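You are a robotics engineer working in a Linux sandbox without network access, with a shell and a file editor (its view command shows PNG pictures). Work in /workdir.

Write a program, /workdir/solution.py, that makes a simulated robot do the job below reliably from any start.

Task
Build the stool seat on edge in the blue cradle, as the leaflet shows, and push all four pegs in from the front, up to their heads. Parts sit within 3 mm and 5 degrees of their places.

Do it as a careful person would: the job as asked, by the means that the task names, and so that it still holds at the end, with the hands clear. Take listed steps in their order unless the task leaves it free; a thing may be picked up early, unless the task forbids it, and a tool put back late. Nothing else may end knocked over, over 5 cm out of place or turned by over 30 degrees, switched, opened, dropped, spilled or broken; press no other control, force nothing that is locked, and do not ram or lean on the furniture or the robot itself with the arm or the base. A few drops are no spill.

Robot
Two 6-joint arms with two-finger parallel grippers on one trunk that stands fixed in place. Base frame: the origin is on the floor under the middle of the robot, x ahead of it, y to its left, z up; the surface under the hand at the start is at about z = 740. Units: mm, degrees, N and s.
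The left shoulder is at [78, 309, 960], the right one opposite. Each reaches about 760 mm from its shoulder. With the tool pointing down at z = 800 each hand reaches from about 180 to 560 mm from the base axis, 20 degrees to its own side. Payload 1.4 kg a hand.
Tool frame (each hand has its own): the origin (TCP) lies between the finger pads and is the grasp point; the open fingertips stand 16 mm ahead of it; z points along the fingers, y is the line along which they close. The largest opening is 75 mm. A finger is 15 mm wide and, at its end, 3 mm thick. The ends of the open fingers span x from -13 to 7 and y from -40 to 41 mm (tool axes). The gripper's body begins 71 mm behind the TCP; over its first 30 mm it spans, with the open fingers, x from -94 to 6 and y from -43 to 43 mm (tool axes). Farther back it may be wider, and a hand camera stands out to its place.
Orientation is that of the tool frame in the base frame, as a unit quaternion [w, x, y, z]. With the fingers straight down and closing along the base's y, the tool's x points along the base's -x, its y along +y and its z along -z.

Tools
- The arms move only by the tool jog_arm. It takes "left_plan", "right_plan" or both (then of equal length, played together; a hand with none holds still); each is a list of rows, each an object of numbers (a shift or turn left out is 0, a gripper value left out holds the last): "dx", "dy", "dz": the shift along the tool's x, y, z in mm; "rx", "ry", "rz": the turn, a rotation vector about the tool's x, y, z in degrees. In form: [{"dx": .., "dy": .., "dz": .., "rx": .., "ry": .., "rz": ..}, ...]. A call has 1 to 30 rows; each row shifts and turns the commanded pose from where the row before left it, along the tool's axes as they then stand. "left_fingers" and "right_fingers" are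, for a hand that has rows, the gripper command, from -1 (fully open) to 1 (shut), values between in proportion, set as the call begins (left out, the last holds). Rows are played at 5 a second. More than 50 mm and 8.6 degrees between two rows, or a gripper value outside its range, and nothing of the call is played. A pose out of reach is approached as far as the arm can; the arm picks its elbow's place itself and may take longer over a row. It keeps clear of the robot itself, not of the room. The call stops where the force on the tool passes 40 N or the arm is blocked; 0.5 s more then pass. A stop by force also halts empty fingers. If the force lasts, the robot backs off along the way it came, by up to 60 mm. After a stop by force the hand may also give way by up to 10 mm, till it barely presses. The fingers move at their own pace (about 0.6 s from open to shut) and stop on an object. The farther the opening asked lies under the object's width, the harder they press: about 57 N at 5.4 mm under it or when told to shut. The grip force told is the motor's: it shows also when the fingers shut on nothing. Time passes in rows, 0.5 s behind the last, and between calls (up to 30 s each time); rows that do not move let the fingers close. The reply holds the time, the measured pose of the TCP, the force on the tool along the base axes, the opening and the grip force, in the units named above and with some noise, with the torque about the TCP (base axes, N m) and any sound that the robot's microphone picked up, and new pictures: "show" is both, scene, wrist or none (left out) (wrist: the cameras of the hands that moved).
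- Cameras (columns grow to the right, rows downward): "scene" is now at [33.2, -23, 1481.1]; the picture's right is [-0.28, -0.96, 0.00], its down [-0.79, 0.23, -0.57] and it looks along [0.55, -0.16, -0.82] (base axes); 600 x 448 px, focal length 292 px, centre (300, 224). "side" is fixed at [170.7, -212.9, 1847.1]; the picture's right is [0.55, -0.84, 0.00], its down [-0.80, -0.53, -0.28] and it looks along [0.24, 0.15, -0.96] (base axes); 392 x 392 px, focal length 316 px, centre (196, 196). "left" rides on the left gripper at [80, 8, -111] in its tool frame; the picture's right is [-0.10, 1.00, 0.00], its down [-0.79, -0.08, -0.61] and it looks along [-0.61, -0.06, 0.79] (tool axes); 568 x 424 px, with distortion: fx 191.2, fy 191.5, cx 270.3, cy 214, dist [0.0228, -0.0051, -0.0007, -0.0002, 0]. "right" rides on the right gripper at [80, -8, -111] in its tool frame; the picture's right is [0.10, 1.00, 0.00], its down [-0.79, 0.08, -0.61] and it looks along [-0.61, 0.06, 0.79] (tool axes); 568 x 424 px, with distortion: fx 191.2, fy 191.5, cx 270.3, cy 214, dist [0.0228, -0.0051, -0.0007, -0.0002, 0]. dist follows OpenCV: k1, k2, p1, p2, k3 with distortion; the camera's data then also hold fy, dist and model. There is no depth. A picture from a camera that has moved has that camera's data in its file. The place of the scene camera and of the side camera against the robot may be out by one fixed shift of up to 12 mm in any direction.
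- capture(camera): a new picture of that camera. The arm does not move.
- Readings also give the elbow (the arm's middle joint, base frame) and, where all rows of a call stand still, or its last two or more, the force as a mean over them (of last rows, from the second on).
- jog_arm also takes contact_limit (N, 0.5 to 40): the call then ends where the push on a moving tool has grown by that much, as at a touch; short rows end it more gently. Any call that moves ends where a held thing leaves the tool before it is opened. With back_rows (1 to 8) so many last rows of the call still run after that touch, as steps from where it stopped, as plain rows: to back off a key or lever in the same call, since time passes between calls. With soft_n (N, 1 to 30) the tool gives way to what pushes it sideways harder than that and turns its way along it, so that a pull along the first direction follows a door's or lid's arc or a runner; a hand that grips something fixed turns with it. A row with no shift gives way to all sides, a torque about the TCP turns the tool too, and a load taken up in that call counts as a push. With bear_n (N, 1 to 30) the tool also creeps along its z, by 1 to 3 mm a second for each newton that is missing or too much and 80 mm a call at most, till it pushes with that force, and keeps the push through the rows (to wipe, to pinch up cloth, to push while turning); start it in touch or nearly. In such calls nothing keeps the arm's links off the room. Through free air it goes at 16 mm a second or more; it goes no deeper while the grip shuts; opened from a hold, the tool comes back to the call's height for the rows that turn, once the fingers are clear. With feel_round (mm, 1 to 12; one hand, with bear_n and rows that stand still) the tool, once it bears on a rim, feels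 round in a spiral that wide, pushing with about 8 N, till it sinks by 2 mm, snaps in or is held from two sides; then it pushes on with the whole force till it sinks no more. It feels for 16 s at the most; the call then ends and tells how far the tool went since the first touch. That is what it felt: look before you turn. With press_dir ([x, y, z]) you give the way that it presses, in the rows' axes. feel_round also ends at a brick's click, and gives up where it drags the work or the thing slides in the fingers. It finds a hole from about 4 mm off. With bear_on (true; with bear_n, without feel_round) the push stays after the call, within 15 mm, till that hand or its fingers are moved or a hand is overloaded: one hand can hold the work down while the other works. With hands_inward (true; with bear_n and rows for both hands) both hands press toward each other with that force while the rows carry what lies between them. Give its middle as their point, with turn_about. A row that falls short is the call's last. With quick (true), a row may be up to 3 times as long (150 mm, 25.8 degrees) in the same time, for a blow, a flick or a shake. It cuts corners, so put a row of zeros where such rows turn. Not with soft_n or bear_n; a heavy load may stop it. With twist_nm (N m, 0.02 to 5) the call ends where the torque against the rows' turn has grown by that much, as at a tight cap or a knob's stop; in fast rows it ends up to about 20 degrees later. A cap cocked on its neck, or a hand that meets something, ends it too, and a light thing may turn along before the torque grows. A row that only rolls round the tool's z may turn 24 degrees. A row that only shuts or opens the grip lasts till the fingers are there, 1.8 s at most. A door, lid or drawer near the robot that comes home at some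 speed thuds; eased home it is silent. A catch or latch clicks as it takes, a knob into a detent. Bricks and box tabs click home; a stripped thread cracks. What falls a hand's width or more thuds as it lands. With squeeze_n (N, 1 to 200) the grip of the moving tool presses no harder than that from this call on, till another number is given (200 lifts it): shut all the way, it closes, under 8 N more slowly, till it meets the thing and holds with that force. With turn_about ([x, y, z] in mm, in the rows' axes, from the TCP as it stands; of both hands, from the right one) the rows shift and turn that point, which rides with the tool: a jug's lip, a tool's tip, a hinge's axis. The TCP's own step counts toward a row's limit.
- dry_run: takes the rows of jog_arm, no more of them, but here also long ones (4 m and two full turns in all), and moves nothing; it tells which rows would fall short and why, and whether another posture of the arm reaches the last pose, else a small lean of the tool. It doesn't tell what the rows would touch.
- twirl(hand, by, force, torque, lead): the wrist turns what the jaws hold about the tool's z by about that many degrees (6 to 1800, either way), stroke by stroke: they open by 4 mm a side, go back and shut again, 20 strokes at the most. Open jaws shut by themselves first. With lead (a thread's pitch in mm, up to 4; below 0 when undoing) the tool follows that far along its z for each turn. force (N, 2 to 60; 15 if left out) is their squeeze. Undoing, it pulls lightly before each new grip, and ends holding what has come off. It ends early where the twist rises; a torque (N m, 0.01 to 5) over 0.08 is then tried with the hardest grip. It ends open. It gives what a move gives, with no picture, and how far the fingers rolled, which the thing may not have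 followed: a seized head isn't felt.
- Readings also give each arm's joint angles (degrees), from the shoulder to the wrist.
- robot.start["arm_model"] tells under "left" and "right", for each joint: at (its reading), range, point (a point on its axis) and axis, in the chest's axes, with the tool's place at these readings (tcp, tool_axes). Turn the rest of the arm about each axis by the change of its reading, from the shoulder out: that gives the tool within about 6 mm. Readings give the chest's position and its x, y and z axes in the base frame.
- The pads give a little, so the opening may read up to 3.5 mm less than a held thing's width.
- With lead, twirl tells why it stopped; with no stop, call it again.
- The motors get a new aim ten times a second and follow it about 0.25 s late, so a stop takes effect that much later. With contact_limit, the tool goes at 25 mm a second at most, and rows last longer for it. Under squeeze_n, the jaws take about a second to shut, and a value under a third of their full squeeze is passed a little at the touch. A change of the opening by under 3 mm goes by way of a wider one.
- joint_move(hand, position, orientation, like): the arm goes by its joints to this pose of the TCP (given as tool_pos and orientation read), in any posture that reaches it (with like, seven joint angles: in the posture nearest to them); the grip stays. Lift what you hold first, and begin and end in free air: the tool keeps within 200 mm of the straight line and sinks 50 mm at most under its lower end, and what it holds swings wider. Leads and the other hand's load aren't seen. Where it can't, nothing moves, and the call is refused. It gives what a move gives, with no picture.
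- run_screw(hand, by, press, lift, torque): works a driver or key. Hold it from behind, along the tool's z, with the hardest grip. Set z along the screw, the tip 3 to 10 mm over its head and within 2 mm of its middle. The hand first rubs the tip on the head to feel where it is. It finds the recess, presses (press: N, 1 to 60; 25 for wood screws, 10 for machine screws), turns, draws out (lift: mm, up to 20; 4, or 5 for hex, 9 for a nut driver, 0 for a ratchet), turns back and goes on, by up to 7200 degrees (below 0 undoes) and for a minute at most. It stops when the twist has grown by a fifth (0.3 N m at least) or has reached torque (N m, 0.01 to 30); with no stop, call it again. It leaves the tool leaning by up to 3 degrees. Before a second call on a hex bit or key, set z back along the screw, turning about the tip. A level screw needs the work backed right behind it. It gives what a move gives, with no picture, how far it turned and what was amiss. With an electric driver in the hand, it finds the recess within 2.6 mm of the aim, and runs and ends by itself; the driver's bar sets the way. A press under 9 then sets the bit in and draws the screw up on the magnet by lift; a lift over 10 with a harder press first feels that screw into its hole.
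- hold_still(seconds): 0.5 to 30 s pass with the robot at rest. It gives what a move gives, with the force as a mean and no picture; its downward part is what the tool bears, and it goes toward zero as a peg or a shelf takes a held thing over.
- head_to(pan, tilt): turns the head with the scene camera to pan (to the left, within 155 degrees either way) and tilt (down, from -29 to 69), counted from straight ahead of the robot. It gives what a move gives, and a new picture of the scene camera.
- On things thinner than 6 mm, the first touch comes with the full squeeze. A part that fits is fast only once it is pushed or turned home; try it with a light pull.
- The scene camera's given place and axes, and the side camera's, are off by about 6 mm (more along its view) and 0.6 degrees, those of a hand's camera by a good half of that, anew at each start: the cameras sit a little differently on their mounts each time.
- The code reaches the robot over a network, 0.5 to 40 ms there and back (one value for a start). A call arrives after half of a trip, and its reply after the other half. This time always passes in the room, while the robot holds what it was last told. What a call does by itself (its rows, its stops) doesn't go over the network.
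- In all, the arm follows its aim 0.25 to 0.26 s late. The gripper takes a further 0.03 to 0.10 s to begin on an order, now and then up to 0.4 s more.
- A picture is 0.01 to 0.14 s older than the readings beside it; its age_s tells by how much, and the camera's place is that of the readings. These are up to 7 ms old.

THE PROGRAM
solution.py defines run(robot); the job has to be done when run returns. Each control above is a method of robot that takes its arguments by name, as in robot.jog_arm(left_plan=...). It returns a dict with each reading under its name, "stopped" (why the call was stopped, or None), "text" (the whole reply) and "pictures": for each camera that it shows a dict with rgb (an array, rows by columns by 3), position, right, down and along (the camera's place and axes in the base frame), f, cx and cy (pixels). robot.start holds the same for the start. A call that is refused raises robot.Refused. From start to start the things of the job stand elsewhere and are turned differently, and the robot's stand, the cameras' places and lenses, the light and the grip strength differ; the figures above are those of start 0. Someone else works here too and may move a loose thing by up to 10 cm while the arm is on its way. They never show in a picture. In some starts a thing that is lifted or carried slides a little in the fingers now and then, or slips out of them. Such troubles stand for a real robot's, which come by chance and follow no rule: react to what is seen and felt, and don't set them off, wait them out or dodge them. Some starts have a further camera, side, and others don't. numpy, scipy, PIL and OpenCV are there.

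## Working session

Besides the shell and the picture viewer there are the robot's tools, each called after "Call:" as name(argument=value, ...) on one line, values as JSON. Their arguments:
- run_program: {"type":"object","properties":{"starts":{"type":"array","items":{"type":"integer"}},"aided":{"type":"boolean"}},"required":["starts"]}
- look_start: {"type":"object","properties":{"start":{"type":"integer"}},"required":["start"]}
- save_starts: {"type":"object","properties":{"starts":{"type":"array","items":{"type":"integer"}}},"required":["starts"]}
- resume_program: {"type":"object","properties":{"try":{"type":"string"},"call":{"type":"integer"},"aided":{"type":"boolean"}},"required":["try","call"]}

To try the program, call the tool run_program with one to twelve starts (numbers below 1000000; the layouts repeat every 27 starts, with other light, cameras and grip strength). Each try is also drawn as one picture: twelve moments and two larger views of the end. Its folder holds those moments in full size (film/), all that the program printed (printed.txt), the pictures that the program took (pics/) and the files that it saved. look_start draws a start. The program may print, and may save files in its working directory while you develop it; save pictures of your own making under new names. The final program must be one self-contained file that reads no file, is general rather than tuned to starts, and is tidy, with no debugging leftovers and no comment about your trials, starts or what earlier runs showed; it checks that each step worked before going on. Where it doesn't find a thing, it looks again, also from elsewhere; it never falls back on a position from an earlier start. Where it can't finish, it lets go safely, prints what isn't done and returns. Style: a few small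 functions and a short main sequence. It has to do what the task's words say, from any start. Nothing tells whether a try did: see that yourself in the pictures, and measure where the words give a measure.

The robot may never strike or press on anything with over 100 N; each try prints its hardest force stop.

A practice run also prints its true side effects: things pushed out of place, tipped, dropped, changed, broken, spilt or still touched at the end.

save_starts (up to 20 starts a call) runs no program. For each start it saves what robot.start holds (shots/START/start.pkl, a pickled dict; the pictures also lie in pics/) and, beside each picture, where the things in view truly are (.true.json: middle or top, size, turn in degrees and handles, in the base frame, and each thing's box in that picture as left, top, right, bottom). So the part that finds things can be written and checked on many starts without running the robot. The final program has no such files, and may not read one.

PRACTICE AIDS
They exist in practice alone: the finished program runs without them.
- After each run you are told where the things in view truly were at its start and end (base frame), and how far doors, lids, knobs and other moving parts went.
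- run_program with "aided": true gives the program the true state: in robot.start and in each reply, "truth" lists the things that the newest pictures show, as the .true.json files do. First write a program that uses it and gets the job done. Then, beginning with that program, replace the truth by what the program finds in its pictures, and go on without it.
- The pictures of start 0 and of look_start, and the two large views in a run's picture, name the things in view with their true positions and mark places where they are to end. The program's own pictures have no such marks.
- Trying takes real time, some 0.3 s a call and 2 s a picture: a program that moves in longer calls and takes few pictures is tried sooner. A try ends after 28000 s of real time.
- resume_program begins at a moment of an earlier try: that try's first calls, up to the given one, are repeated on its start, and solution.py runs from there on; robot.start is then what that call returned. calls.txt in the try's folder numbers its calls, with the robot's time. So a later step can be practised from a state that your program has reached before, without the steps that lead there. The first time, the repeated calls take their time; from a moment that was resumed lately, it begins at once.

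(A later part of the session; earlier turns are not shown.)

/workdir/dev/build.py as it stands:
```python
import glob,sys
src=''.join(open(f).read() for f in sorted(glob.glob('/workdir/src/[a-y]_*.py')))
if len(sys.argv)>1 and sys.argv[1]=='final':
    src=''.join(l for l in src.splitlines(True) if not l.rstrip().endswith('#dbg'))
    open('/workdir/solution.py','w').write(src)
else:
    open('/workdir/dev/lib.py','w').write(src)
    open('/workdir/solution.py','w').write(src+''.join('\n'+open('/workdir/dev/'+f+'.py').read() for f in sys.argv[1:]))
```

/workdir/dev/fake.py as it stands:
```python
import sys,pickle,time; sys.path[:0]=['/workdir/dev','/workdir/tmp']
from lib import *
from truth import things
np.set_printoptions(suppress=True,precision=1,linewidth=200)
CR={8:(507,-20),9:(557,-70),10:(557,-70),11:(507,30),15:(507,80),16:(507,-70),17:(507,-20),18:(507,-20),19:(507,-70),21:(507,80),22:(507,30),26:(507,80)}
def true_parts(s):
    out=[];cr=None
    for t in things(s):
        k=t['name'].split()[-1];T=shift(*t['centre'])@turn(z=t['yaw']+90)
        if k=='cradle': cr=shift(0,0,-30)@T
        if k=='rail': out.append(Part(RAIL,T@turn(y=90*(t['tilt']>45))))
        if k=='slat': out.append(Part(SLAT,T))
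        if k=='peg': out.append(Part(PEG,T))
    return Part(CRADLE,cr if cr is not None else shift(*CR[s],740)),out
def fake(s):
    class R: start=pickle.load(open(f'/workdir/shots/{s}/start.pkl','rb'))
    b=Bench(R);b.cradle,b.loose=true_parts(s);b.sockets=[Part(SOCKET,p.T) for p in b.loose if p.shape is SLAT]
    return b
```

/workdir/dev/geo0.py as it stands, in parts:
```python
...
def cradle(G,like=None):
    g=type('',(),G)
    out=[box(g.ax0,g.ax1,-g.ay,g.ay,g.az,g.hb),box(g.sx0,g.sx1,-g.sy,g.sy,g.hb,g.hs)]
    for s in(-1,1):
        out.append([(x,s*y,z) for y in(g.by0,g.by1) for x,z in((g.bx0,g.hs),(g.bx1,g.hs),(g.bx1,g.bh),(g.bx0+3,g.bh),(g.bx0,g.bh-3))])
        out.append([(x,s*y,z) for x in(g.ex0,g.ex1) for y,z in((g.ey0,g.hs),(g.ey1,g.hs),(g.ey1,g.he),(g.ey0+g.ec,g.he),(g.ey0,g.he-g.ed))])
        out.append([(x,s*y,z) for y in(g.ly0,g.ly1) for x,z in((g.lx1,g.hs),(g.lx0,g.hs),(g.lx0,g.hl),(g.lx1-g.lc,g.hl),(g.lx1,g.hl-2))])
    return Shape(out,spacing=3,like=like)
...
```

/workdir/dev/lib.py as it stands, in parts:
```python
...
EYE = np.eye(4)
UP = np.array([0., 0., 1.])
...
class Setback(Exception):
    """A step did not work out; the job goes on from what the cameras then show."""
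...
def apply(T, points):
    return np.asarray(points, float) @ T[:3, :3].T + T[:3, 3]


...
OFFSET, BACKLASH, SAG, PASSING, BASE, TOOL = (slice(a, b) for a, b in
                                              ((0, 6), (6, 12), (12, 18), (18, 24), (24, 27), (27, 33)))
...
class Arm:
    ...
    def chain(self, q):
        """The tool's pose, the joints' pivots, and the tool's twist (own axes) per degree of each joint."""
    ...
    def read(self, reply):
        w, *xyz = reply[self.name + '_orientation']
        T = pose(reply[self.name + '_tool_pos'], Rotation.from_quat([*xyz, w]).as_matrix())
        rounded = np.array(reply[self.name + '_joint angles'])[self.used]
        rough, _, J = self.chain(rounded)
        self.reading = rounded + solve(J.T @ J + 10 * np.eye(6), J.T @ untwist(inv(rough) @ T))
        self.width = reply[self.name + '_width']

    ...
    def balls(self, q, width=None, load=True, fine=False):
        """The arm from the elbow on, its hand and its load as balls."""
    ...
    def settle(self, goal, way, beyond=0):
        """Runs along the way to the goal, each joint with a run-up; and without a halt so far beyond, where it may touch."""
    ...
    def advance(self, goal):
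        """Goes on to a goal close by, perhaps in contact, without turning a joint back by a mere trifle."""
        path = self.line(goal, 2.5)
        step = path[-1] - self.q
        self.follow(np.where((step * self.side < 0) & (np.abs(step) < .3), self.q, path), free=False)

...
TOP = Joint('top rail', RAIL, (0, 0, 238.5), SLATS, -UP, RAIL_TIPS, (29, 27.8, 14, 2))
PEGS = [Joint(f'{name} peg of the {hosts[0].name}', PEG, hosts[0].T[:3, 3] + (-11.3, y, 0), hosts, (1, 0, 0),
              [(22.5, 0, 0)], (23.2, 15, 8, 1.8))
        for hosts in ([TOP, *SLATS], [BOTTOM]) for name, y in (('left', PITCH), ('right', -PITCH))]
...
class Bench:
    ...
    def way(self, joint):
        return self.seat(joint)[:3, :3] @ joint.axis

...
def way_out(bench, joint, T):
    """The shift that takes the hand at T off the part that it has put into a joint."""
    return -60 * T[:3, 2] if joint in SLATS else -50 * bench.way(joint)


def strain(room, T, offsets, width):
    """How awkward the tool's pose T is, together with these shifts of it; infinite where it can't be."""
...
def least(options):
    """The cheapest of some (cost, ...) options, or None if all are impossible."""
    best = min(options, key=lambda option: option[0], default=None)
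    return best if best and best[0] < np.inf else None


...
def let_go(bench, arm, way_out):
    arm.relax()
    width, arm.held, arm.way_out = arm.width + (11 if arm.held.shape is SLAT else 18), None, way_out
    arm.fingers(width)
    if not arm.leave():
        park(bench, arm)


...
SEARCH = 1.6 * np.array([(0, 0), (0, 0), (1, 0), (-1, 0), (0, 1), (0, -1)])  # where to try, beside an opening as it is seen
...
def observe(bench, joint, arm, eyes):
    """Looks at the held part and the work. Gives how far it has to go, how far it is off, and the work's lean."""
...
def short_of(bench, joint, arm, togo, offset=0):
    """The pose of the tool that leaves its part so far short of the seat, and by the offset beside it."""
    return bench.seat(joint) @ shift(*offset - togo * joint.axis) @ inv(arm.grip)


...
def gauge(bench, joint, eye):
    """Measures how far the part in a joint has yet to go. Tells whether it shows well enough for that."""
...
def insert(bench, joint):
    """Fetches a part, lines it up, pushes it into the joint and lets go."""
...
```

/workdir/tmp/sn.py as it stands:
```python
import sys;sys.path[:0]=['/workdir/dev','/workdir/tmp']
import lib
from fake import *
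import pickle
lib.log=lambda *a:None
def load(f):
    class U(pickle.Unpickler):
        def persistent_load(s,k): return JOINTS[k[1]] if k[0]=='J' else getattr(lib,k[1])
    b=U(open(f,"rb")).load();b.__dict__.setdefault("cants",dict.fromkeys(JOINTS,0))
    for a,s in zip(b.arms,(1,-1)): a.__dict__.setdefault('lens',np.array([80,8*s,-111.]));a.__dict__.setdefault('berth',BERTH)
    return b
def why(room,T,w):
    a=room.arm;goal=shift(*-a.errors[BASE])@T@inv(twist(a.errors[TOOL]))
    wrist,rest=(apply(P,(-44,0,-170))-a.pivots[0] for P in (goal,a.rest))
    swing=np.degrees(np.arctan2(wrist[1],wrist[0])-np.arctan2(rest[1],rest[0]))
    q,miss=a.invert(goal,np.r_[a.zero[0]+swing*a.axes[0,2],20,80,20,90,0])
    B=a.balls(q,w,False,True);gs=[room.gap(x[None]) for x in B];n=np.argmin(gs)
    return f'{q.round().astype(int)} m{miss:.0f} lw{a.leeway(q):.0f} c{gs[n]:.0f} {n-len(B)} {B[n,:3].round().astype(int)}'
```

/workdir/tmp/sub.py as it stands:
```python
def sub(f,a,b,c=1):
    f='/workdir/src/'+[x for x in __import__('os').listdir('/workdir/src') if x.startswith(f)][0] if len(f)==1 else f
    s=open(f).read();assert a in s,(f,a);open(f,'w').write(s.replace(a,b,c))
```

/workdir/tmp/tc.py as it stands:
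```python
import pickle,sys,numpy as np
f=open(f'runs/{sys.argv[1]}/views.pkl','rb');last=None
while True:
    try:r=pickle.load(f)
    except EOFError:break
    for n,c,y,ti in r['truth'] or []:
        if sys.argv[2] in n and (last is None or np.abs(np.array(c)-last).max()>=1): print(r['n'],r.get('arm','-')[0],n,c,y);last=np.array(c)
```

```bash
cd /workdir; cat > tmp/pz.py <<'E'
import sys,glob,re
import numpy as np
kind=sys.argv[1];out=[]
for b in sys.argv[2:]:
  for r in sorted(glob.glob(f'runs/{b}_*')):
    try: t=open(r+'/fits.txt').read()
    except: continue
    for seg in re.split(r'\n(?=## )',t)[1:]:
        head=seg.split('\n')[0]
        if not head.endswith('None') or kind not in head: continue
        ev=[];last=[]
        for l in seg.split('\n'):
            m=re.match(r'     ([lr]) \[(.*?)\] \[(.*?)\] sway (.*)',l)
            if m:
                v=np.array(m[2].split(),float);s=np.array(m[4].strip('[]').split(),float) if m[4]!='None' else np.zeros(4)
                ev.append(('o',m[1],v,s))
            m=re.match(r'  push (\S+) (\d) aside (\S+) \[(.*?)\]',l)
            if m: ev.append(('p',float(m[1]),int(m[2]),np.array(m[4].split(),float)))
        s=''
        prev='o'
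        O=[]
        first=True
        for i,e in enumerate(ev):
            if e[0]=='o': O.append(e)
            else:
                v=O[-1][2];tip=(v[1]+22.5*np.radians(v[5]),v[2]-22.5*np.radians(v[4]))
                if len(O)>2:
                    k=-3 if O[-1][1]!=O[-2][1] else -2
                    u=O[k][2];t0=(u[1]+22.5*np.radians(u[5]),u[2]-22.5*np.radians(u[4]))
                    s+=f' || ({t0[0]:.1f},{t0[1]:.1f})>({tip[0]:.1f},{tip[1]:.1f}) {e[1]:.0f}/{O[-1][3][3]:.0f}'
                    out.append((t0,tip,e[1],e[3]))
                else: s+=f' {e[1]:.0f}/{O[-1][3][3]:.0f}'
                O=[]
        if s and '-v' in sys.argv: print(r[5:],head[3],s)
A=np.array([[*a,*b,c,*d] for a,b,c,d in out if not d.any()])
np.set_printoptions(suppress=True,precision=2)
ok=A[:,4]<21
print(len(A),ok.mean())
for n,S in (('ok',ok),('fail',~ok)): print(n,S.sum(),'mean',A[S,:4].mean(0),'sd',A[S,:4].std(0))
print('z fail',np.sort(A[~ok,3]));print('y fail',np.sort(A[~ok,2]))
E
python3 tmp/pz.py "peg of the top" 056 061 -v | cut -c1-260;  python3 tmp/pz.py "peg of the bottom" 056 061
```

```text
056_start100 l  || (-0.7,-0.9)>(-1.2,-0.2) 22/3 11/2 8/3 4/3
056_start100 r  || (-0.0,1.0)>(-1.6,-0.3) 23/4 || (-1.5,-0.2)>(-0.3,1.1) 23/2 15/4
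056_start101 l  || (-1.6,-1.5)>(-0.8,-1.5) 21/2 13/2 10/2 5/2
056_start101 r  || (0.7,1.0)>(-0.8,-3.1) 23/3 || (-0.4,0.6)>(-0.0,-0.4) 20/2 11/1 8/2 4/1
056_start102 l  || (-0.8,-0.9)>(-0.6,-1.8) 23/2 23/4 || (0.2,-0.2)>(0.4,-0.5) 20/1 8/0
056_start102 r  || (1.0,1.9)>(-0.4,0.5) 17/1 9/1 5/1
056_start103 l  || (-1.4,1.9)>(-0.4,1.0) 18/1 7/1
056_start103 r  || (0.7,0.6)>(-0.1,0.1) 16/1 8/1 4/1
056_start104 l  || (-0.7,1.2)>(2.6,-3.1) 23/1 || (-0.2,0.6)>(0.1,-0.7) 20/1 10/0 7/1
056_start104 r  || (2.0,0.7)>(0.0,0.3) 16/1 10/2 1/1
056_start105 l  || (-2.0,0.2)>(-0.8,-0.4) 17/1 9/1 5/1
056_start105 r  || (-0.8,-0.2)>(1.3,1.2) 21/3 12/3 -0/2
056_start111 l  || (-0.8,-0.8)>(-0.6,-0.4) 20/3 8/1 4/2
056_start111 r  || (-0.6,-1.7)>(-1.9,-2.2) 23/3 24/5 || (-0.8,0.0)>(-0.5,-0.4) 13/1 10/2 -1/1
056_start117 l  || (-1.9,0.4)>(-0.4,-1.5) 22/2 22/4 || (-0.9,-0.3)>(-0.4,-1.9) 23/3 23/4 || (0.1,0.8)>(2.2,-1.1) 20/3 3/0
056_start117 r  || (0.6,-0.0)>(0.1,-1.9) 23/3 26/1 || (-0.2,1.0)>(0.4,-0.5) 23/5 || (-2.2,-2.5)>(2.5,-0.6) 22/4 23/5 || (-0.9,-0.2)>(-1.6,0.2) 15/1 6/1
056_start138 l  || (0.5,0.1)>(-0.2,-0.4) 17/1 9/1 5/1
056_start138 r  || (-0.2,-1.0)>(-1.0,-1.2) 22/2 21/5 || (-1.4,0.2)>(-0.2,-0.3) 12/1 6/1
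056_start97 l  || (0.4,0.9)>(-0.6,-1.0) 22/2 9/1 3/1
056_start97 r  || (-0.4,0.0)>(-0.1,-0.3) 21/2 8/0 6/1
056_start98 l  || (-0.1,-0.2)>(0.9,0.4) 22/3 7/1
056_start98 r  || (-1.6,0.5)>(-1.1,-0.8) 22/3 9/1 7/2
056_start99 l  || (-1.8,-0.7)>(-0.2,-0.8) 22/2 22/4 || (-2.1,0.8)>(-0.1,-1.5) 22/3 23/5 || (-0.3,0.6)>(0.9,-3.3) 22/5 || (-0.5,0.7)>(-2.0,-2.0) 22/4 || (0.3,1.7)>(-2.0,-1.4) 23/4 || (-1.6,-0.6)>(1.7,-2.6) 23/4
056_start99 l  || (0.7,1.5)>(1.5,0.7) 15/1 8/1
056_start99 r  || (-0.8,-0.0)>(-0.3,-0.8) 21/2 20/4 || (-0.1,-0.1)>(-0.7,-0.3) 16/0 8/1 4/1
061_start106 l  || (-1.4,0.0)>(0.6,-0.8) 21/2 20/4 || (0.2,-0.2)>(0.5,-1.1) 21/2 21/4 || (-1.1,-0.3)>(2.7,-1.1) 22/4 5/1
061_start106 r  || (-0.8,0.4)>(-0.9,0.1) 17/1 9/1 7/2
061_start107 l  || (1.0,0.1)>(-0.3,0.1) 16/-0 8/-0
061_start107 r  || (0.5,-0.6)>(-0.7,-0.0) 18/1 4/0
061_start108 l  || (0.5,-1.4)>(-0.1,-0.5) 16/0 8/1 3/1
061_start108 r  || (-0.3,-1.8)>(-1.0,-0.2) 18/1 15/2 4/1
061_start110 l  || (-1.3,-1.1)>(0.3,-0.4) 21/2 21/5 || (0.4,0.1)>(-0.5,-0.7) 23/3 23/5 || (-0.7,0.2)>(1.7,0.1) 11/1 5/1
061_start110 r  || (-1.1,-0.6)>(-0.2,-2.1) 23/3 8/1
061_start112 l  || (-1.1,-0.3)>(0.1,0.4) 15/1 7/1
061_start112 r  || (-0.1,-1.2)>(-0.9,-1.0) 20/2 21/4 || (0.5,0.2)>(-1.2,-0.4) 12/1 6/1
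061_start113 l  || (-1.8,1.5)>(0.1,-0.2) 16/1 13/1 4/1
061_start113 r  || (-0.3,1.5)>(-0.1,0.4) 15/1 8/1
061_start114 l  || (-0.5,-1.1)>(-0.5,-1.7) 18/1 11/1 8/2
061_start114 r  || (-0.4,0.8)>(0.2,-1.1) 22/3 9/1 8/2
061_start115 l  || (1.0,-1.4)>(0.5,-0.6) 20/2 21/4 || (0.2,0.2)>(0.1,-1.3) 22/3 22/5 || (0.7,0.1)>(1.1,-0.1) 13/1 14/3 -0/2
061_start115 r  || (-0.9,-1.4)>(-2.0,-3.0) 23/3 || (-0.5,-0.4)>(-0.4,-0.1) 17/1 11/2 1/1
061_start116 l  || (-0.3,0.2)>(2.1,-0.4) 17/-0 14/1 4/0
061_start116 r  || (-1.8,-1.7)>(-0.1,-0.6) 21/1 11/-0 4/-0
061_start165 l  || (1.1,1.2)>(0.2,-1.1) 23/2 22/5 || (-1.8,-0.3)>(0.5,0.3) 22/3 22/5 || (-0.7,0.7)>(2.0,-1.1) 22/4 || (0.1,-0.0)>(0.0,0.1) 22/3 24/5 || (0.7,0.8)>(-0.6,0.0) 21/5 || (-1.1,1.7)>(-1.4,2.2) 17/2 18/5
061_start192 l  || (-1.2,-1.1)>(-3.1,-3.0) 23/3 || (0.2,-0.0)>(-2.0,-2.7) 23/3 || (-0.8,0.3)>(0.1,-1.3) 22/3 21/5 || (-0.6,0.3)>(-0.9,0.7) 14/2 3/1
061_start192 r  || (0.1,-1.9)>(-1.1,-1.4) 22/2 21/4 || (0.9,-0.4)>(0.2,-0.3) 18/0 9/0 4/0
64 0.515625
ok 33 mean [-0.26 -0.01 -0.13 -0.25] sd [0.95 0.98 0.65 0.51]
fail 31 mean [-0.56 -0.13 -0.42 -1.23] sd [0.84 0.87 1.07 1.12]
z fail [-3.15 -3.07 -3.03 -3.01 -2.74 -2.2  -2.11 -1.85 -1.85 -1.83 -1.51 -1.47
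 -1.47 -1.41 -1.25 -1.18 -1.09 -1.05 -1.05 -1.05 -0.85 -0.78 -0.68 -0.47
 -0.34 -0.28 -0.21  0.32  0.36  1.09  1.2 ]
y fail [-3.12 -1.98 -1.96 -1.86 -1.58 -1.24 -1.14 -1.08 -0.96 -0.77 -0.76 -0.6
 -0.56 -0.48 -0.4  -0.38 -0.34 -0.24 -0.24 -0.14 -0.12  0.06  0.12  0.18
  0.24  0.44  0.46  0.53  0.91  1.32  2.62]
52 0.7307692307692307
ok 38 mean [0.43 0.08 0.31 0.15] sd [0.83 1.02 0.82 0.45]
fail 14 mean [ 0.77  0.14 -0.92 -2.48] sd [1.32 1.   0.72 2.22]
z fail [-6.31 -5.83 -5.8  -4.39 -4.05 -2.   -1.99 -1.27 -1.15 -0.85 -0.38 -0.32
 -0.31 -0.04]
y fail [-2.21 -1.94 -1.77 -1.75 -1.07 -0.94 -0.71 -0.7  -0.67 -0.62 -0.5  -0.42
  0.06  0.33]
```

```bash
cd /workdir; for r in 061_start109 061_start116 056_start99 056_start111; do echo == $r; grep -B22 "Setback: the cradle has been moved" runs/$r/fits.txt | grep -v "File\|~~\|\^\^" | cut -c1-170 | head -8;  grep -B45 "Setback: the cradle has been moved" runs/$r/fits.txt | grep "fixed\|e=" | tail -4| cut -c1-170; python3 tmp/tc.py $r cradle | cut -c1-200 | tail -5; done
```

```text
== 061_start109
     r e=[-0.1  -0.32 -0.03  0.25 -0.17 -0.2 ] side=[-1  1  1 -1  1  1] run=[ 2.   5.7 29.7 63.6 14.3 21.5] -> [-0.  -0.5  2. ]
  call 273 jog_arm t=819.4  [] w=74.8,48.0 
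104 fixed q0.37 w569 [-3.7 -0.7 -1.1  0.1 -0.5  0.6]
104 fixed q0.64 w434 [-6.2  2.4  2.9  0.1 -0.4 -0.5]
!! n insert
    arm = fetch(bench, joint)
    pick(bench, *best_pick(bench, shape, fitting))
    close_on(bench, arm, part, grasp, way_in(T, grasp, part.shape), (90, 40))
     r e=[-0.1  -0.32 -0.03  0.25 -0.17 -0.2 ] side=[-1  1  1 -1  1  1] run=[ 2.   5.7 29.7 63.6 14.3 21.5] -> [-0.  -0.5  2. ]
104 fixed q0.37 w569 [-3.7 -0.7 -1.1  0.1 -0.5  0.6]
104 fixed q0.64 w434 [-6.2  2.4  2.9  0.1 -0.4 -0.5]
    self.check_cradle(view, fixed)
1 l seat cradle [507.0, -20.0, 770.0] -90.0
== 061_start116
  call 176 jog_arm t=453.1  [] w=64.5,23.9 
     r e=[-0.08  0.37  0.16  0.18  0.14 -0.01] side=[ 1  1 -1  1 -1 -1] run=[50.5  7.9 25.6 34.6  5.  35.8] -> [-0.  -1.5 -3.5]
  call 177 jog_arm t=453.8  [] w=64.5,23.9 
82 fixed q0.45 w854 [-5.2 -5.5 -1.1  1.3 -0.9 -0.9]
82 fixed q0.71 w827 [15.4  1.8  2.  -0.6  0.2 -0. ]
!! Traceback (most recent call last):
    (press_home if joint in bench.built else insert)(bench, joint)
    arm = fetch(bench, joint)
     r e=[-0.08  0.37  0.16  0.18  0.14 -0.01] side=[ 1  1 -1  1 -1 -1] run=[50.5  7.9 25.6 34.6  5.  35.8] -> [-0.  -1.5 -3.5]
82 fixed q0.45 w854 [-5.2 -5.5 -1.1  1.3 -0.9 -0.9]
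82 fixed q0.71 w827 [15.4  1.8  2.  -0.6  0.2 -0. ]
    self.check_cradle(view, fixed)
1 l seat cradle [507.0, -20.0, 770.0] -90.0
== 056_start99
  call 116 jog_arm t=323.8  [] w=64.0,74.9 
     l e=[ 0.1  -0.13 -0.23 -0.22  0.27 -0.19] side=[ 1 -1  1  1  1  1] run=[6.  9.  7.7 4.9 5.  5. ] -> [ 0.8 -1.4  3.2]
  call 117 jog_arm t=324.5  [] w=64.0,74.9 
52 fixed q0.47 w677 [-0.1  0.  -0.1  0.   0.  -0. ]
52 fixed q0.59 w682 [ 0.  -5.   0.6  0.8  0.3  0.5]
!! Traceback (most recent call last):
    (press_home if joint in bench.built else insert)(bench, joint)
    gauge(bench, joint, eyes[-1])
     l e=[ 0.1  -0.13 -0.23 -0.22  0.27 -0.19] side=[ 1 -1  1  1  1  1] run=[6.  9.  7.7 4.9 5.  5. ] -> [ 0.8 -1.4  3.2]
52 fixed q0.47 w677 [-0.1  0.  -0.1  0.   0.  -0. ]
52 fixed q0.59 w682 [ 0.  -5.   0.6  0.8  0.3  0.5]
    self.check_cradle(view, fixed)
1 l seat cradle [507.0, -20.0, 770.0] -90.0
== 056_start111
163 fixed q0.38 w448 [-0. -0. -0. -0.  0.  0.]
163 near q0.35 w32 [ 0.7 -0.5 -0.3 -0.1 -0.1 -0. ]
  call 381 jog_arm t=967.0  [] w=74.9,0.0 
     l e=[-0.25  0.16 -0.24  0.88 -0.18 -0.26] side=[-1  1 -1  1 -1 -1] run=[ 1.  16.  41.1 37.5 20.3 37.2] -> [ 0.4  2.6 -1.6]
  call 382 jog_arm t=967.8  [] w=74.9,0.0 
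164 fixed q0.45 w662 [ 3.2  5.2 -1.1 -0.7  0.1  0.4]
164 fixed q0.64 w651 [ 4.5  3.1 -4.  -0.1  0.5 -2. ]
!! (watch(bench, joint, eye) and gauge(bench, joint, eye) for _ in range(2)) or gauge(bench, joint, arm):
     r e=[ 0.4   0.78 -0.08  0.19  0.24  0.78] side=[ 1 -1  1  1  1  1] run=[11.6  1.8  1.2 14.2  2.2 17.6] -> [-1.5  0.3 -1.8]
237 fixed q0.48 w652 [-0.1  0.1  0.2  0.  -0.   0. ]
237 fixed q0.67 w643 [ 4.5 -0.7  0.1 -0.1 -0.2  1.2]
    self.check_cradle(view, fixed)
1 l seat cradle [380.0, -337.0, 770.0] -135.0
163 l seat cradle [384.0, -340.0, 770.0] -137.0
236 l seat cradle [384.0, -341.0, 770.0] -137.0
237 l seat cradle [386.0, -344.0, 770.0] -136.0
```

```bash
cd /workdir; grep -n -B32 -A22 "stopped in row 22" runs/061_start165/fits.txt | grep -v "File\|~~\|\^\^" | cut -c1-200 | sed -n 1,75p
```

```text
36-7 fixed q0.84 w285 [ 1.  -0.9 -3.1 -0.4 -0.9  0.9]
37-## bottom rail None
38-SNAP call 18
39-pick 0.4 right [ 114.38 -722.71  755.84] [   0.      0.      5.   -116.4   116.4    20.53]
40-  call 19 jog_arm t=104.5  [] w=74.9,50.0 
41-  call 20 jog_arm t=107.3  [] w=74.9,50.0 
42-     r e=[-0.06 -0.08 -0.16  0.17 -0.05 -0.01] side=[-1  1 -1 -1 -1  1] run=[21.9 40.6 15.8 36.3 10.1  6.6] -> [-0.2 -0.5  1.2]
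43-  call 21 jog_arm t=108.0  [] w=74.9,50.0 
44-8 fixed q0.00 w0 [0. 0. 0. 0. 0. 0.]
45-8 part q0.94 w223 [ 4.3 -3.2  3.5  0.6  0.6 -0.4]
46-sight True 0.46 [ 118.68 -725.86  759.35] [0.53 0.56 1.13 0.55 0.76 0.05]
47-  call 22 jog_arm t=109.9  [] w=74.9,50.0 
48-     r e=[-0.03 -0.31  0.56 -0.22  0.03 -0.04] side=[ 1  1  1 -1  1  1] run=[0.9 6.1 2.3 7.7 1.1 0.8] -> [-0.6  1.8 -0.1]
49-  call 23 jog_arm t=110.6  [] w=74.9,50.0 
50-9 fixed q0.00 w0 [0. 0. 0. 0. 0. 0.]
51-9 part q0.82 w233 [-1.4 -1.3  1.7 -0.  -0.1 -0.1]
52-sight True 0.3 [ 117.24 -727.17  761.04] [0.5  0.55 0.74 0.57 0.77 0.04]
53-  call 24 jog_arm t=113.4  [] w=74.9,50.0 
54-     r e=[-0.09  0.09 -0.19 -0.03 -0.1  -0.09] side=[ 1  1  1 -1  1  1] run=[0.8 5.3 1.2 6.6 0.8 0.8] -> [-0.3 -1.2  0.2]
55-  call 25 jog_arm t=114.1  [] w=74.9,50.0 
56-10 fixed q0.00 w0 [0. 0. 0. 0. 0. 0.]
57-10 part q0.89 w228 [ 0.5 -2.5  1.4 -0.1 -0.4  0. ]
58-sight True 0.49 [ 117.73 -729.63  762.4 ] [0.46 0.49 0.49 0.44 0.61 0.04]
59-miss [ 1.8  0.3  0.7  0.2  0.2 -0.1]
60-  call 26 jog_arm t=116.0  [] w=74.9,23.5 
61-  call 27 jog_arm t=119.3  [] w=74.9,23.5 
62-     r e=[0.2  0.67 0.32 0.03 0.1  0.11] side=[ 1 -1 -1  1  1  1] run=[0.  5.6 2.5 8.1 0.  0. ] -> [ 0.6  4.3 -6. ]
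63-  call 28 jog_arm t=120.0  [] w=74.9,23.5 
64-11 fixed q0.00 w0 [0. 0. 0. 0. 0. 0.]
65-11 held q0.88 w219 [-0.4 -0.2  0.4 -0.3 -0.   0.1]
66-picked [-2.3 -0.2 -0.4 -0.3 -0.3  0.1]
67-effort 0 False
68:  call 29 jog_arm t=126.3 stopped in row 22 (right hand): the arm was blocked; the commanded pose is now the measured one [] w=74.9,23.5 
69-t: 126.3
70-left_tool_pos: [245.7, 479.8, 1004.5]
71-left_orientation: [0.025, -0.055, 0.998, 0.02]
72-left_ft_force: [1.7, -0.1, -0.7]
73-left_torque: [0.02, 0.01, -0.03]
74-left_width: 74.9
75-left_gripper_force: 0.1
76-left_joint angles: [-38.8, 1.8, 0.0, 96.8, 77.7, 90.1, -32.4]
77-left_elbow: [80.9, 319.6, 1222.7]
78-right_tool_pos: [383.0, -609.3, 1249.8]
79-right_orientation: [0.55, -0.082, 0.796, -0.237]
80-right_ft_force: [-1.2, -0.2, -2.5]
81-right_torque: [-0.05, -0.11, 0.09]
82-right_width: 23.5
83-right_gripper_force: 49.2
84-right_joint angles: [-52.4, 1.0, 0.0, 70.6, 38.1, 56.7, -40.3]
85-right_elbow: [74.5, -319.4, 1224.5]
86-right joints allow a turn about the tool's z of: [160.0, -70.0]
87-the right forearm leant on something, up to 18 N
88-chest position: [-0.1, -0.1, 960.0]
89-chest axes: [[1.0, 0.0, 0.0], [0.0, 1.0, 0.0], [0.0, 0.0, 1.0]]
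90-head pan, tilt: [-42.6, 60.3]
91-stops so far: 1
92:stopped in row 22 (right hand): the arm was blocked; the commanded pose is now the measured one [-47.15  -4.39  88.95  19.43  82.99 -40.67] [-52.42   0.99  70.58  38.09  56.7  -40.31]
93-!! ceback (most recent call last):
95-    (press_home if joint in bench.built else insert)(bench, joint)
98-    travel(bench, arm, short_of(bench, joint, arm, joint.depth + STANDBY))
101-    arm.follow(Room(bench, arm).route(q))
104-    self.play(aims + aims[-1:])
107-    raise Setback(f"the {self.name} arm stopped: {reply['stopped'] or 'out of reach'}")
108:<run_path>.Setback: the right arm stopped: stopped in row 22 (right hand): the arm was blocked; the commanded pose is now the measured one
109-
110-  call 30 jog_arm t=127.7  [] w=74.9,23.5 
111-## bottom rail None
112-SNAP call 30
113-effort 0 False
114-  call 31 jog_arm t=133.1  [] w=74.9,23.5 
115-     r e=[-0.91  0.8   0.06 -0.25  0.83 -0.9 ] side=[ 1  1  1 -1  1 -1] run=[44.1 13.1 51.1 16.8 17.5 12.1] -> [-1.7 -7.8 -4.5]
116-  call 32 jog_arm t=133.8  [] w=74.9,23.5 
117-12 fixed q0.74 w207 [-0.9 -0.2 -2.5  0.1  0.1  0.1]
118-12 fixed q0.74 w206 [-0. -0.  0. -0.  0.  0.]
119-12 held q0.89 w219 [-0.   0.   0.1  0.1  0.  -0. ]
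```

```bash
cd /workdir; ls runs/061_start165/film runs/061_start165/pics | head -40; grep -l "leant on" runs/*/fits.txt | head -20; grep -h "leant on" runs/*/fits.txt | sort | uniq -c | sort -rn | head -20
```

```text
runs/061_start165/film:
00_0s.png
01_37s.png
02_67s.png
03_126s.png
04_159s.png
05_210s.png
06_292s.png
07_370s.png
08_457s.png
09_591s.png
10_738s.png
11_896s.png

runs/061_start165/pics:
000_left.json
000_left.png
000_right.json
000_right.png
000_scene.json
000_scene.png
000_side.json
000_side.png
004_scene.json
004_scene.png
007_left.json
007_left.png
010_left.json
010_left.png
012_left.json
012_left.png
016_left.json
016_left.png
020_right.json
020_right.png
023_right.json
023_right.png
026_right.json
026_right.png
030_right.json
runs/049_start3/fits.txt
runs/061_start165/fits.txt
      1 the right forearm leant on something, up to 29 N
      1 the right forearm leant on something, up to 18 N
```

```bash
cd /workdir; grep -B22 -A8 "leant on" runs/049_start3/fits.txt | grep "right_tool\|right_joint\|stopped\|right_elbow" | cut -c1-200; python3 - <<'E'
import cv2,numpy as np
a=cv2.imread('runs/061_start165/film/03_126s.png');b=cv2.imread('runs/061_start165/pics/000_side.png');c=cv2.imread('runs/061_start165/pics/004_scene.png')
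print(a.shape,b.shape,c.shape)
h=448
r=[cv2.resize(x,(int(x.shape[1]*h/x.shape[0]),h)) for x in (a,b,c)]
cv2.imwrite('tmp/m.png',np.hstack(r))
E
```

```text
  call 168 jog_arm t=580.8 stopped in row 25 (right hand): the arm was blocked; the commanded pose is now the measured one [] w=75.1,53.2 
right_tool_pos: [413.5, -537.5, 1212.7]
right_joint angles: [-19.2, 14.3, 0.0, 51.1, 63.3, 130.9, 1.5]
right_elbow: [141.7, -329.3, 1215.4]
stopped in row 25 (right hand): the arm was blocked; the commanded pose is now the measured one [-53.93   7.58  64.77  56.76 122.76 -17.13] [-19.21  14.3   51.11  63.31 130.89   1.5 ]
(400, 640, 3) (392, 392, 3) (448, 600, 3)
```

View /workdir/tmp/m.png

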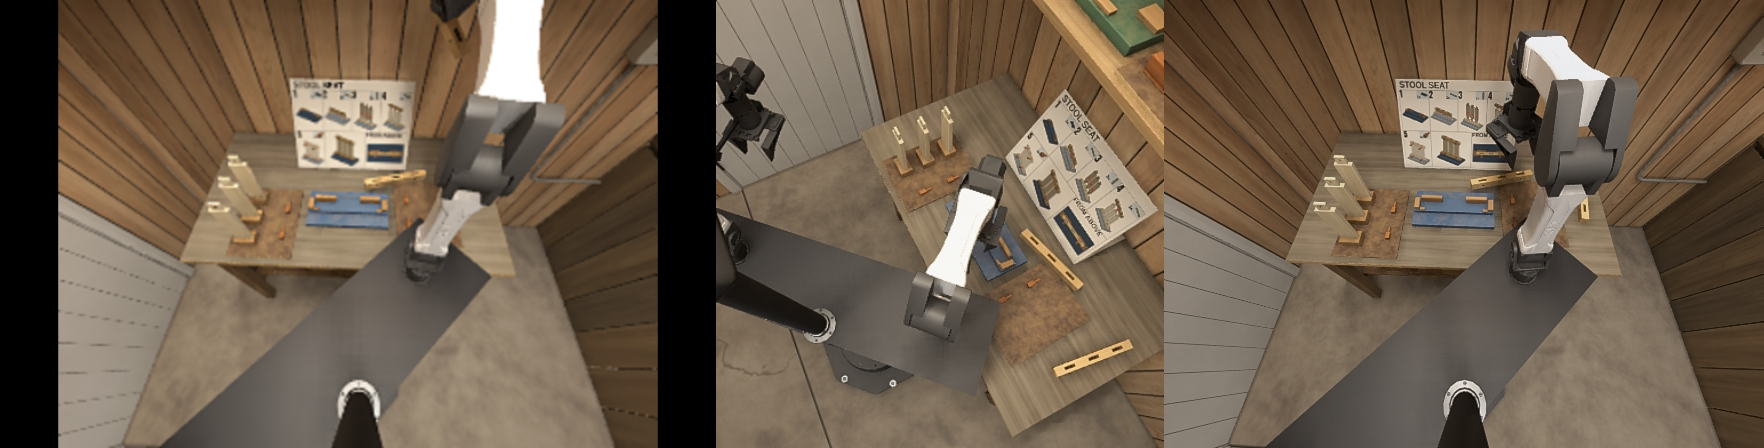

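```bash
cd /workdir; export OMP_NUM_THREADS=1 OPENBLAS_NUM_THREADS=1; python3 - <<'E'
import sys;sys.path.insert(0,'tmp')
from sn import *
import glob,json,cv2
np.set_printoptions(suppress=True,precision=0,linewidth=200)
for f,q in (('runs/061_start165/snap_30.pkl',[-52.4,1,70.6,38.1,56.7,-40.3]),(sorted(glob.glob('runs/049_start3/snap_1*.pkl'))[0],[-19.2,14.3,51.1,63.3,130.9,1.5])):
    b=load(f);a=b.arms[1];q=np.array(q)+a.errors[OFFSET]
    P=a.chain(q)[1]+a.errors[BASE];print(a.errors[OFFSET]);print(apply(inv(b.cradle.T),P))
    B=a.balls(q,50,False);B=np.c_[apply(inv(b.cradle.T),B[:,:3]),B[:,3]];print(B[-13:])
ims=[]
fs=sorted(glob.glob('shots/*/pics/*side.png')+glob.glob('shots/*/*side.png'),key=lambda s:int(s.split('/')[1]))
print(len(fs),[f.split('/')[1] for f in fs])
ims=[cv2.resize(cv2.imread(f),(300,300)) for f in fs[:15]]
while len(ims)%5: ims.append(ims[0]*0)
cv2.imwrite('tmp/m.png',np.vstack([np.hstack(ims[i:i+5]) for i in range(0,len(ims),5)]))
E
```

```text
[ 0. -0.  1. -2.  0.  1.]
[[-250. -207.  185.]
 [-231. -209.  225.]
 [-226. -209.  489.]
 [ -13. -235.  621.]
 [  70. -245.  634.]
 [  87. -228.  587.]]
[[  97. -223.  585.   35.]
 [  67. -238.  595.   30.]
 [  88. -256.  542.   10.]
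 [  89. -269.  521.   10.]
 [  93. -280.  498.   10.]
 [ 101. -296.  480.   20.]
 [-226. -209.  489.   48.]
 [-184. -215.  516.   48.]
 [-141. -220.  542.   48.]
 [ -98. -225.  568.   48.]
 [ -55. -230.  595.   48.]
 [ -13. -235.  621.   48.]
 [  70. -245.  634.   48.]]
[-0.  1. -1. -3.  1.  0.]
[[-252. -201.  192.]
 [-234. -192.  233.]
 [-172. -162.  488.]
 [   6.  -77.  645.]
 [  81.  -41.  634.]
 [  90.  -62.  586.]]
[[  97.  -67.  581.   35.]
 [  68.  -55.  596.   30.]
 [  61.  -76.  541.   10.]
 [  48.  -82.  520.   10.]
 [  40.  -89.  497.   10.]
 [  27. -104.  472.   20.]
 [-172. -162.  488.   48.]
 [-136. -145.  519.   48.]
 [-101. -128.  551.   48.]
 [ -65. -111.  582.   48.]
 [ -30.  -94.  613.   48.]
 [   6.  -77.  645.   48.]
 [  81.  -41.  634.   48.]]
27 ['0', '1', '2', '3', '4', '5', '6', '7', '8', '9', '10', '11', '12', '13', '14', '15', '16', '17', '18', '19', '20', '21', '22', '23', '24', '25', '26']
```

View /workdir/tmp/m.png

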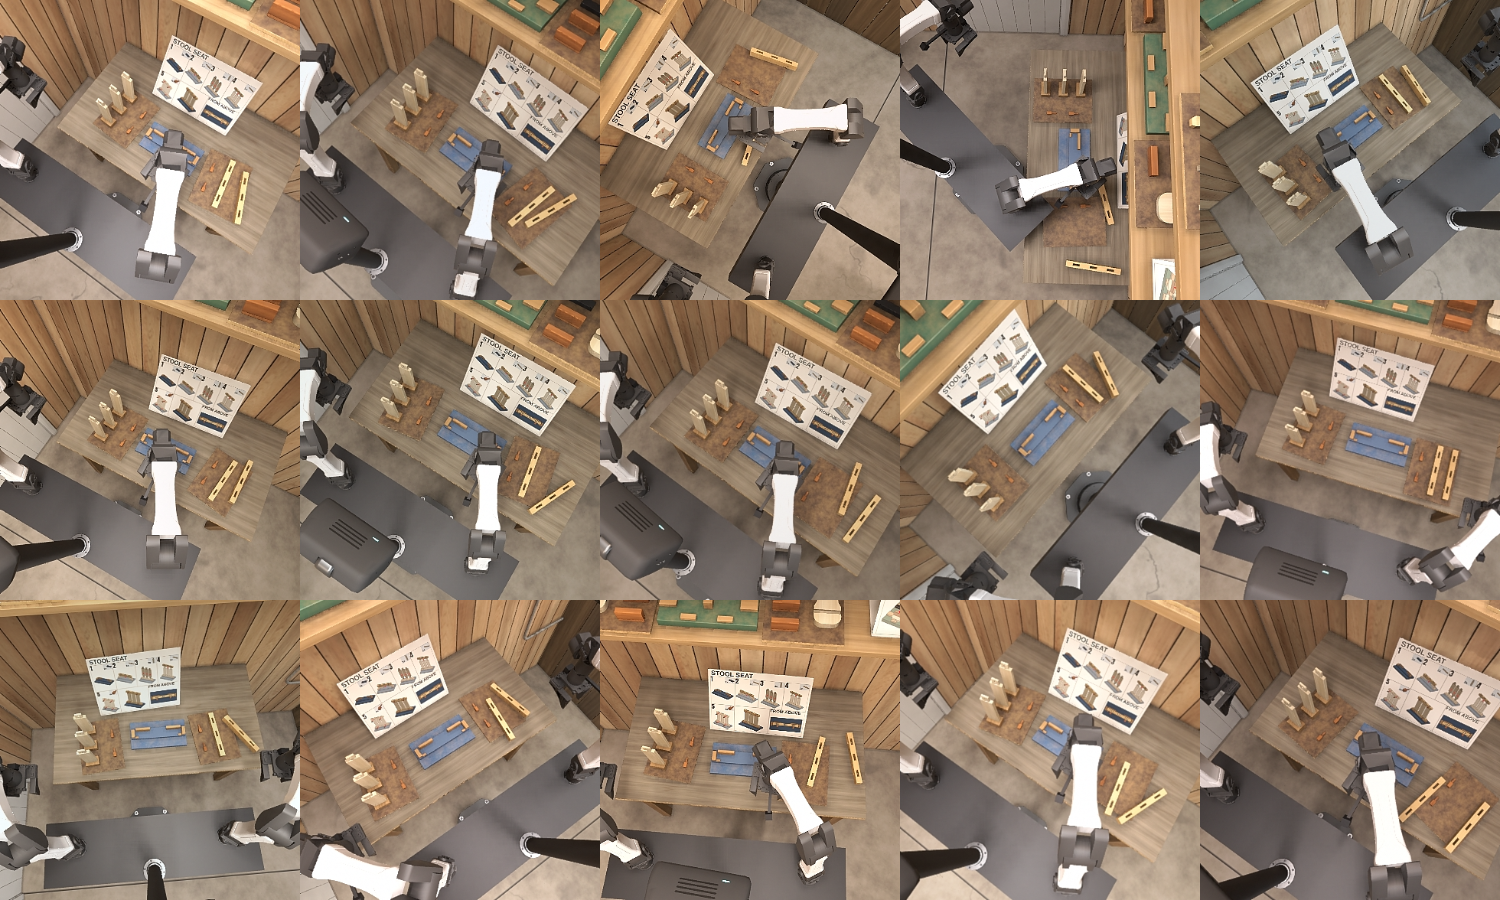

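```bash
cd /workdir; cat tmp/plan.py; PYTHONPATH=tmp python3 - <<'E'
from sub import sub
sub('e','''# Boxes behind the cradle: the foot and the top of the leaning leaflet, and the wall.
BACKDROP = [[(175, -230, 0), (900, 230, 110)], [(220, -230, 0), (900, 230, 290)], [(340, -2000, 0), (900, 2000, 2000)]]''',
'''# Boxes behind the cradle: the foot and the top of the leaning leaflet, the wall and its shelf.
BACKDROP = [[(175, -230, 0), (900, 230, 110)], [(220, -230, 0), (900, 230, 290)],
            [(340, -2000, 0), (900, 2000, 2000)], [(40, -2000, 630), (900, 2000, 2000)]]''')
sub('g','''    found = {grasp: least((strain(room, T, [back, .6 * way_out(bench, joint, T)], grasp.width + 6), S)
''','''    care = 3 if joint is TOP else 1  # that rail has to meet three tenons at once
    found = {grasp: least((care * strain(room, T, [back, .6 * way_out(bench, joint, T)], grasp.width + 6), S)
''')
sub('i','''# where to try, beside an opening as it is seen
''','''# where to try, beside an opening as it is seen
RISE = .7  # a peg is aimed that much higher, for its hole rises as the work gives way
''')
sub('i','''def line_up(bench, joint, arm, eyes):
    """Brings the held part to rest right before its opening, where arm and grip are measured anew."""
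    for attempt in range(5):
        arm.settle(short_of(bench, joint, arm, joint.depth + 7), bench.way(joint))
        if observe(bench, joint, arm, eyes)[1] < 2 + attempt / 2:
            return
    raise Setback('the part cannot be lined up')


def push_in(bench, joint, arm, eyes, offset):
    """Runs the held part into its opening and pushes it on, step by step. Gives how far it then has to go."""
    togo, stalls, force = joint.depth - 1.5, 0, 0 if TOP in joint.hosts else 1.5 if joint in PEGS else 2.5
    arm.settle(short_of(bench, joint, arm, joint.depth + 3, offset), bench.way(joint), beyond=10)
    for _ in range(12):''','''def wedged(joint, togo):
    """Whether a peg is so far in its hole that drawing it back might pull the work over."""
    return joint in PEGS and togo < joint.depth - 3.5


def line_up(bench, joint, arm, eyes):
    """Brings the held part to rest right before its opening and measures it anew. Gives how far it has to go."""
    for attempt in range(5):
        arm.settle(short_of(bench, joint, arm, joint.depth + 7), bench.way(joint))
        togo, aside, _ = observe(bench, joint, arm, eyes)
        if aside < 2 + attempt / 2 or wedged(joint, togo):
            return togo
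    raise Setback('the part cannot be lined up')


def push_in(bench, joint, arm, eyes, offset, togo):
    """Runs the held part into its opening and pushes it on, step by step. Gives how far it then has to go."""
    stalls, force = 0, 0 if TOP in joint.hosts else 1.5 if joint in PEGS else 2.5
    if wedged(joint, togo):  # it is eased by letting the work come upright
        bench.sway = EYE
        arm.advance(short_of(bench, joint, arm, togo, offset))
    else:
        arm.settle(short_of(bench, joint, arm, joint.depth + 3, offset), bench.way(joint), beyond=10)
        togo = joint.depth - 1.5
    for _ in range(12):''')
sub('i','''    observe(bench, joint, arm, eyes)
    for offset in SEARCH @ np.eye(3)[joint.axis == 0]:
        line_up(bench, joint, arm, eyes)
        togo = push_in(bench, joint, arm, eyes, offset)
        if togo < joint.caught:
            bench.built[joint] = max(togo, 2 * joint.home)
            let_go(bench, arm, way_out(bench, joint, arm.T))
            if joint not in PEGS:  # these are always pressed home
                gauge(bench, joint, eyes[-1])
            return
    raise Setback('the part did not go in')
''','''    togo = observe(bench, joint, arm, eyes)[0]
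    for offset in SEARCH @ np.eye(3)[joint.axis == 0] + RISE * UP * (joint in PEGS):
        if not wedged(joint, togo):
            togo = line_up(bench, joint, arm, eyes)
        togo = push_in(bench, joint, arm, eyes, offset, togo)
        if togo < joint.caught:
            break
    if togo >= joint.caught and not wedged(joint, togo):
        raise Setback('the part did not go in')
    bench.built[joint] = max(togo, 2 * joint.home)
    let_go(bench, arm, way_out(bench, joint, arm.T))
    if joint not in PEGS:  # these are always pressed home
        gauge(bench, joint, eyes[-1])
''')
E
python3 dev/build.py dbg; cat dev/xr.py; cat tmp/resume
```

```text
import sys,time;sys.path[:0]=['/workdir/dev','/workdir/tmp']
import lib
from fake import *
lib.log=lambda *a:None
def job(s):
    b=fake(s);out=[];pr=[];t=time.time()
    for a in b.arms: a.reading=PARKED.astype(float)
    for j in JOINTS:
        fit=fitting_grasps(b,j);txt=''.join(a.name[0].upper() for a in b.arms if fit[a])+':'
        try: a,p,g,T=best_pick(b,j.shape,fit)
        except Setback: out.append(txt+'NOPICK');b.built[j]=0;continue
        c=picks(b,p,a,[g])[g][0];b.loose.remove(p);txt+=a.name[0]+f'{c:.0f}'
        for k in range(3):
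            h=Grasp(g.T@twist(RNG.normal(size=6)*[1.5,0,1.5,0,1.5,0]),g.width,0);pl=placings(b,j,a,[h],4)
            e=pl[h][0] if pl else np.inf
            plan=e>AWKWARD and meeting(b,j.shape,a,{h:0},takings(j.shape,a,b.other(a),fit))
            if pl and not(plan and plan[0]<e+1): txt+=f'+{pl[h][0]:.0f}';break
            if not plan: txt+='LAY';break
            a=b.other(a);g=plan[2];txt+=f'>{plan[0]:.0f}'
        else: txt+='LOOP'
        out.append(txt);b.built[j]=0
        try: pr.append(prodding(b,j)[0].name[0])
        except Setback: pr.append('-')
    return f'{s} {time.time()-t:.0f}s '+' '.join(out)+' '+''.join(pr)
if __name__=='__main__':
    from multiprocessing import Pool
    for r in Pool(2).imap(job,list(map(int,sys.argv[1:])) or range(27)): print(r,flush=True)
def run(robot):
    robot=Spy(robot);plan=eval(open('/workdir/tmp/resume').read())
    f=min(plan,key=lambda f:abs(plan[f]-robot.start['t']))
    bench=unsnap('/workdir/runs/'+f,robot);bench.setbacks=0
    build(bench);finish(bench)
{'056_start138/snap_358.pkl':995.2,'056_start111/snap_391.pkl':1004.3,'056_start100/snap_413.pkl':991.0}
```

```bash
cd /workdir; export OMP_NUM_THREADS=1 OPENBLAS_NUM_THREADS=1; timeout 570 python3 tmp/plan.py 2>&1 | cut -c1-160
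```

```text
0 22s LR:r0+0 LR:l2+0 LR:l0+0 LR:l0+1 LR:r0>5+0 LR:r0+0 R:r0+0 LR:l0+0 LR:r1+0 rrrrrrrrr
1 22s LR:r0+0 LR:l3+0 LR:l1+0 LR:l0+0 LR:r0>4+1 LR:l0+0 LR:r0+0 LR:l0+0 LR:r0+0 llrrrlrlr
2 24s LR:r0+0 LR:l4+0 LR:l1+0 LR:l0+1 LR:r0>4+0 LR:r0+0 R:r0+0 LR:l0+0 LR:r0+0 rrrrrrrrr
3 21s R:r0+0 LR:l0+0 LR:l0+0 L:l0+2 R:r2+3 LR:r0+0 R:r0+2 LR:r0LAY L:r1>12+2 rrrrrrrrr
4 19s LR:r0+0 LR:l3+0 LR:l1+0 LR:l0+0 LR:r0>6+3 LR:l0+0 LR:l0+0 LR:l1+0 LR:r0+0 lllllllll
5 20s LR:r0+0 LR:r1+0 LR:l0+0 LR:l0+1 LR:r0>4+1 LR:r0+0 R:r0+0 LR:l0+0 LR:r0+0 rrrrrrrrr
6 20s LR:r0+0 LR:l4+0 LR:l1+0 LR:l0+0 LR:r0>4+1 LR:l0+0 LR:r0+0 LR:l0+0 LR:r1+0 llrrrlrlr
7 21s LR:r0+0 LR:l5+0 LR:l1+0 LR:l0+0 LR:r0>3+1 LR:l0+0 LR:r0+0 LR:l0+0 LR:r1+0 llrrrlrlr
8 19s LR:r0+0 LR:l2+0 LR:l0+0 LR:l0+0 LR:r0>5+2 LR:l0+0 LR:r0+0 LR:l0+0 LR:r0+0 llrrrlrlr
9 23s LR:r0+0 LR:l2+0 LR:l0+0 LR:l0+0 LR:r0>12+8 LR:l0+0 LR:r0+0 LR:l0+0 LR:r0+0 rlrrrlrlr
10 24s LR:r0+0 LR:l3+0 LR:l0+0 LR:l0+1 LR:r0>11+8 LR:r0+0 LR:r0+0 LR:l0+0 LR:r0+0 rlrrrlrlr
11 22s LR:r0+0 LR:l3+0 LR:l1+0 LR:l0+0 LR:r0>5+2 LR:l0+0 LR:r0+0 LR:r0+0 LR:l1+0 rllrrlrlr
12 21s LR:r0+0 LR:l2+0 LR:l0+0 LR:l0+0 LR:r0>4+2 LR:l0+0 LR:r0+0 LR:l0+0 LR:r1+0 llrrllrlr
13 23s LR:r0+0 LR:l4+0 LR:l1+0 LR:l0+0 LR:r0>5+2 LR:l0+0 LR:r0+0 LR:l0+0 LR:r0+0 rlrrllrlr
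14 23s LR:r0+0 LR:l4+0 LR:l1+0 LR:l0+0 LR:r0>4+0 LR:l0+0 LR:r0+0 LR:l1+0 LR:r1+0 rlrrrlrlr
15 26s LR:r0+0 LR:l3+0 LR:l0+0 LR:l0+0 LR:r1>5+2 LR:l0+0 LR:l0+0 LR:l1+0 LR:r0+0 lllllllll
16 24s LR:r0+0 LR:l5+0 LR:l2LAY LR:l0+0 LR:r0>4+0 LR:r0+0 LR:r0+0 LR:l0+0 LR:r0+0 rlrrrlrlr
17 21s LR:r0+0 LR:r3+0 LR:l1+0 LR:l0+0 LR:r0>6+1 LR:l0+0 LR:r0+0 LR:l0+0 LR:r0+0 llrrrlrlr
18 24s LR:r0+0 LR:l3+0 LR:l1+0 LR:l0+0 LR:r0>5+2 LR:l0+0 LR:r0+0 LR:r0+0 LR:l1+0 rlrrllrlr
19 25s LR:r0+0 LR:r1+0 LR:l2+0 LR:l0+0 LR:r0>4+0 LR:l0+0 LR:r0+0 LR:l0+0 LR:r1+0 rlrrrlrlr
20 23s LR:r0+0 LR:l3+0 LR:l1+0 LR:l0+0 LR:r1>4+1 LR:l0+0 LR:r0+0 LR:r0+0 LR:l1+0 rlrrllrlr
21 24s LR:r0+0 LR:l5+0 LR:l1+0 LR:l0+0 LR:r0>6+3 LR:l0+0 LR:r0+0 LR:l0+0 LR:l1+0 lllllllll
22 25s LR:r0+0 LR:l1+0 LR:l0+0 LR:l0+0 LR:r0>5+2 LR:l0+0 LR:l0+0 LR:r0+0 LR:r0+0 lllrrlrlr
23 19s LR:r0+0 LR:l3+0 LR:l0+0 LR:l0+0 LR:r0>3+1 LR:l0+0 LR:r0+0 LR:r0+0 LR:l0+0 llrrllrlr
24 25s LR:r0+0 LR:l5+0 LR:l1+0 LR:l0+0 LR:r0>4+2 LR:l0+0 LR:r0+0 LR:l0+0 LR:r1+0 rlrrllrlr
25 22s LR:r0+0 LR:l4+0 LR:l1+0 LR:l0+0 LR:r0>4+1 LR:l0+0 LR:r0+0 LR:l0+0 LR:r1+0 llrrllrlr
26 25s LR:r0+0 LR:l4+0 LR:l1+0 LR:l0+0 LR:r0>6+3 LR:l0+0 LR:r0+0 LR:l0+0 LR:l2+0 lllllllll
```

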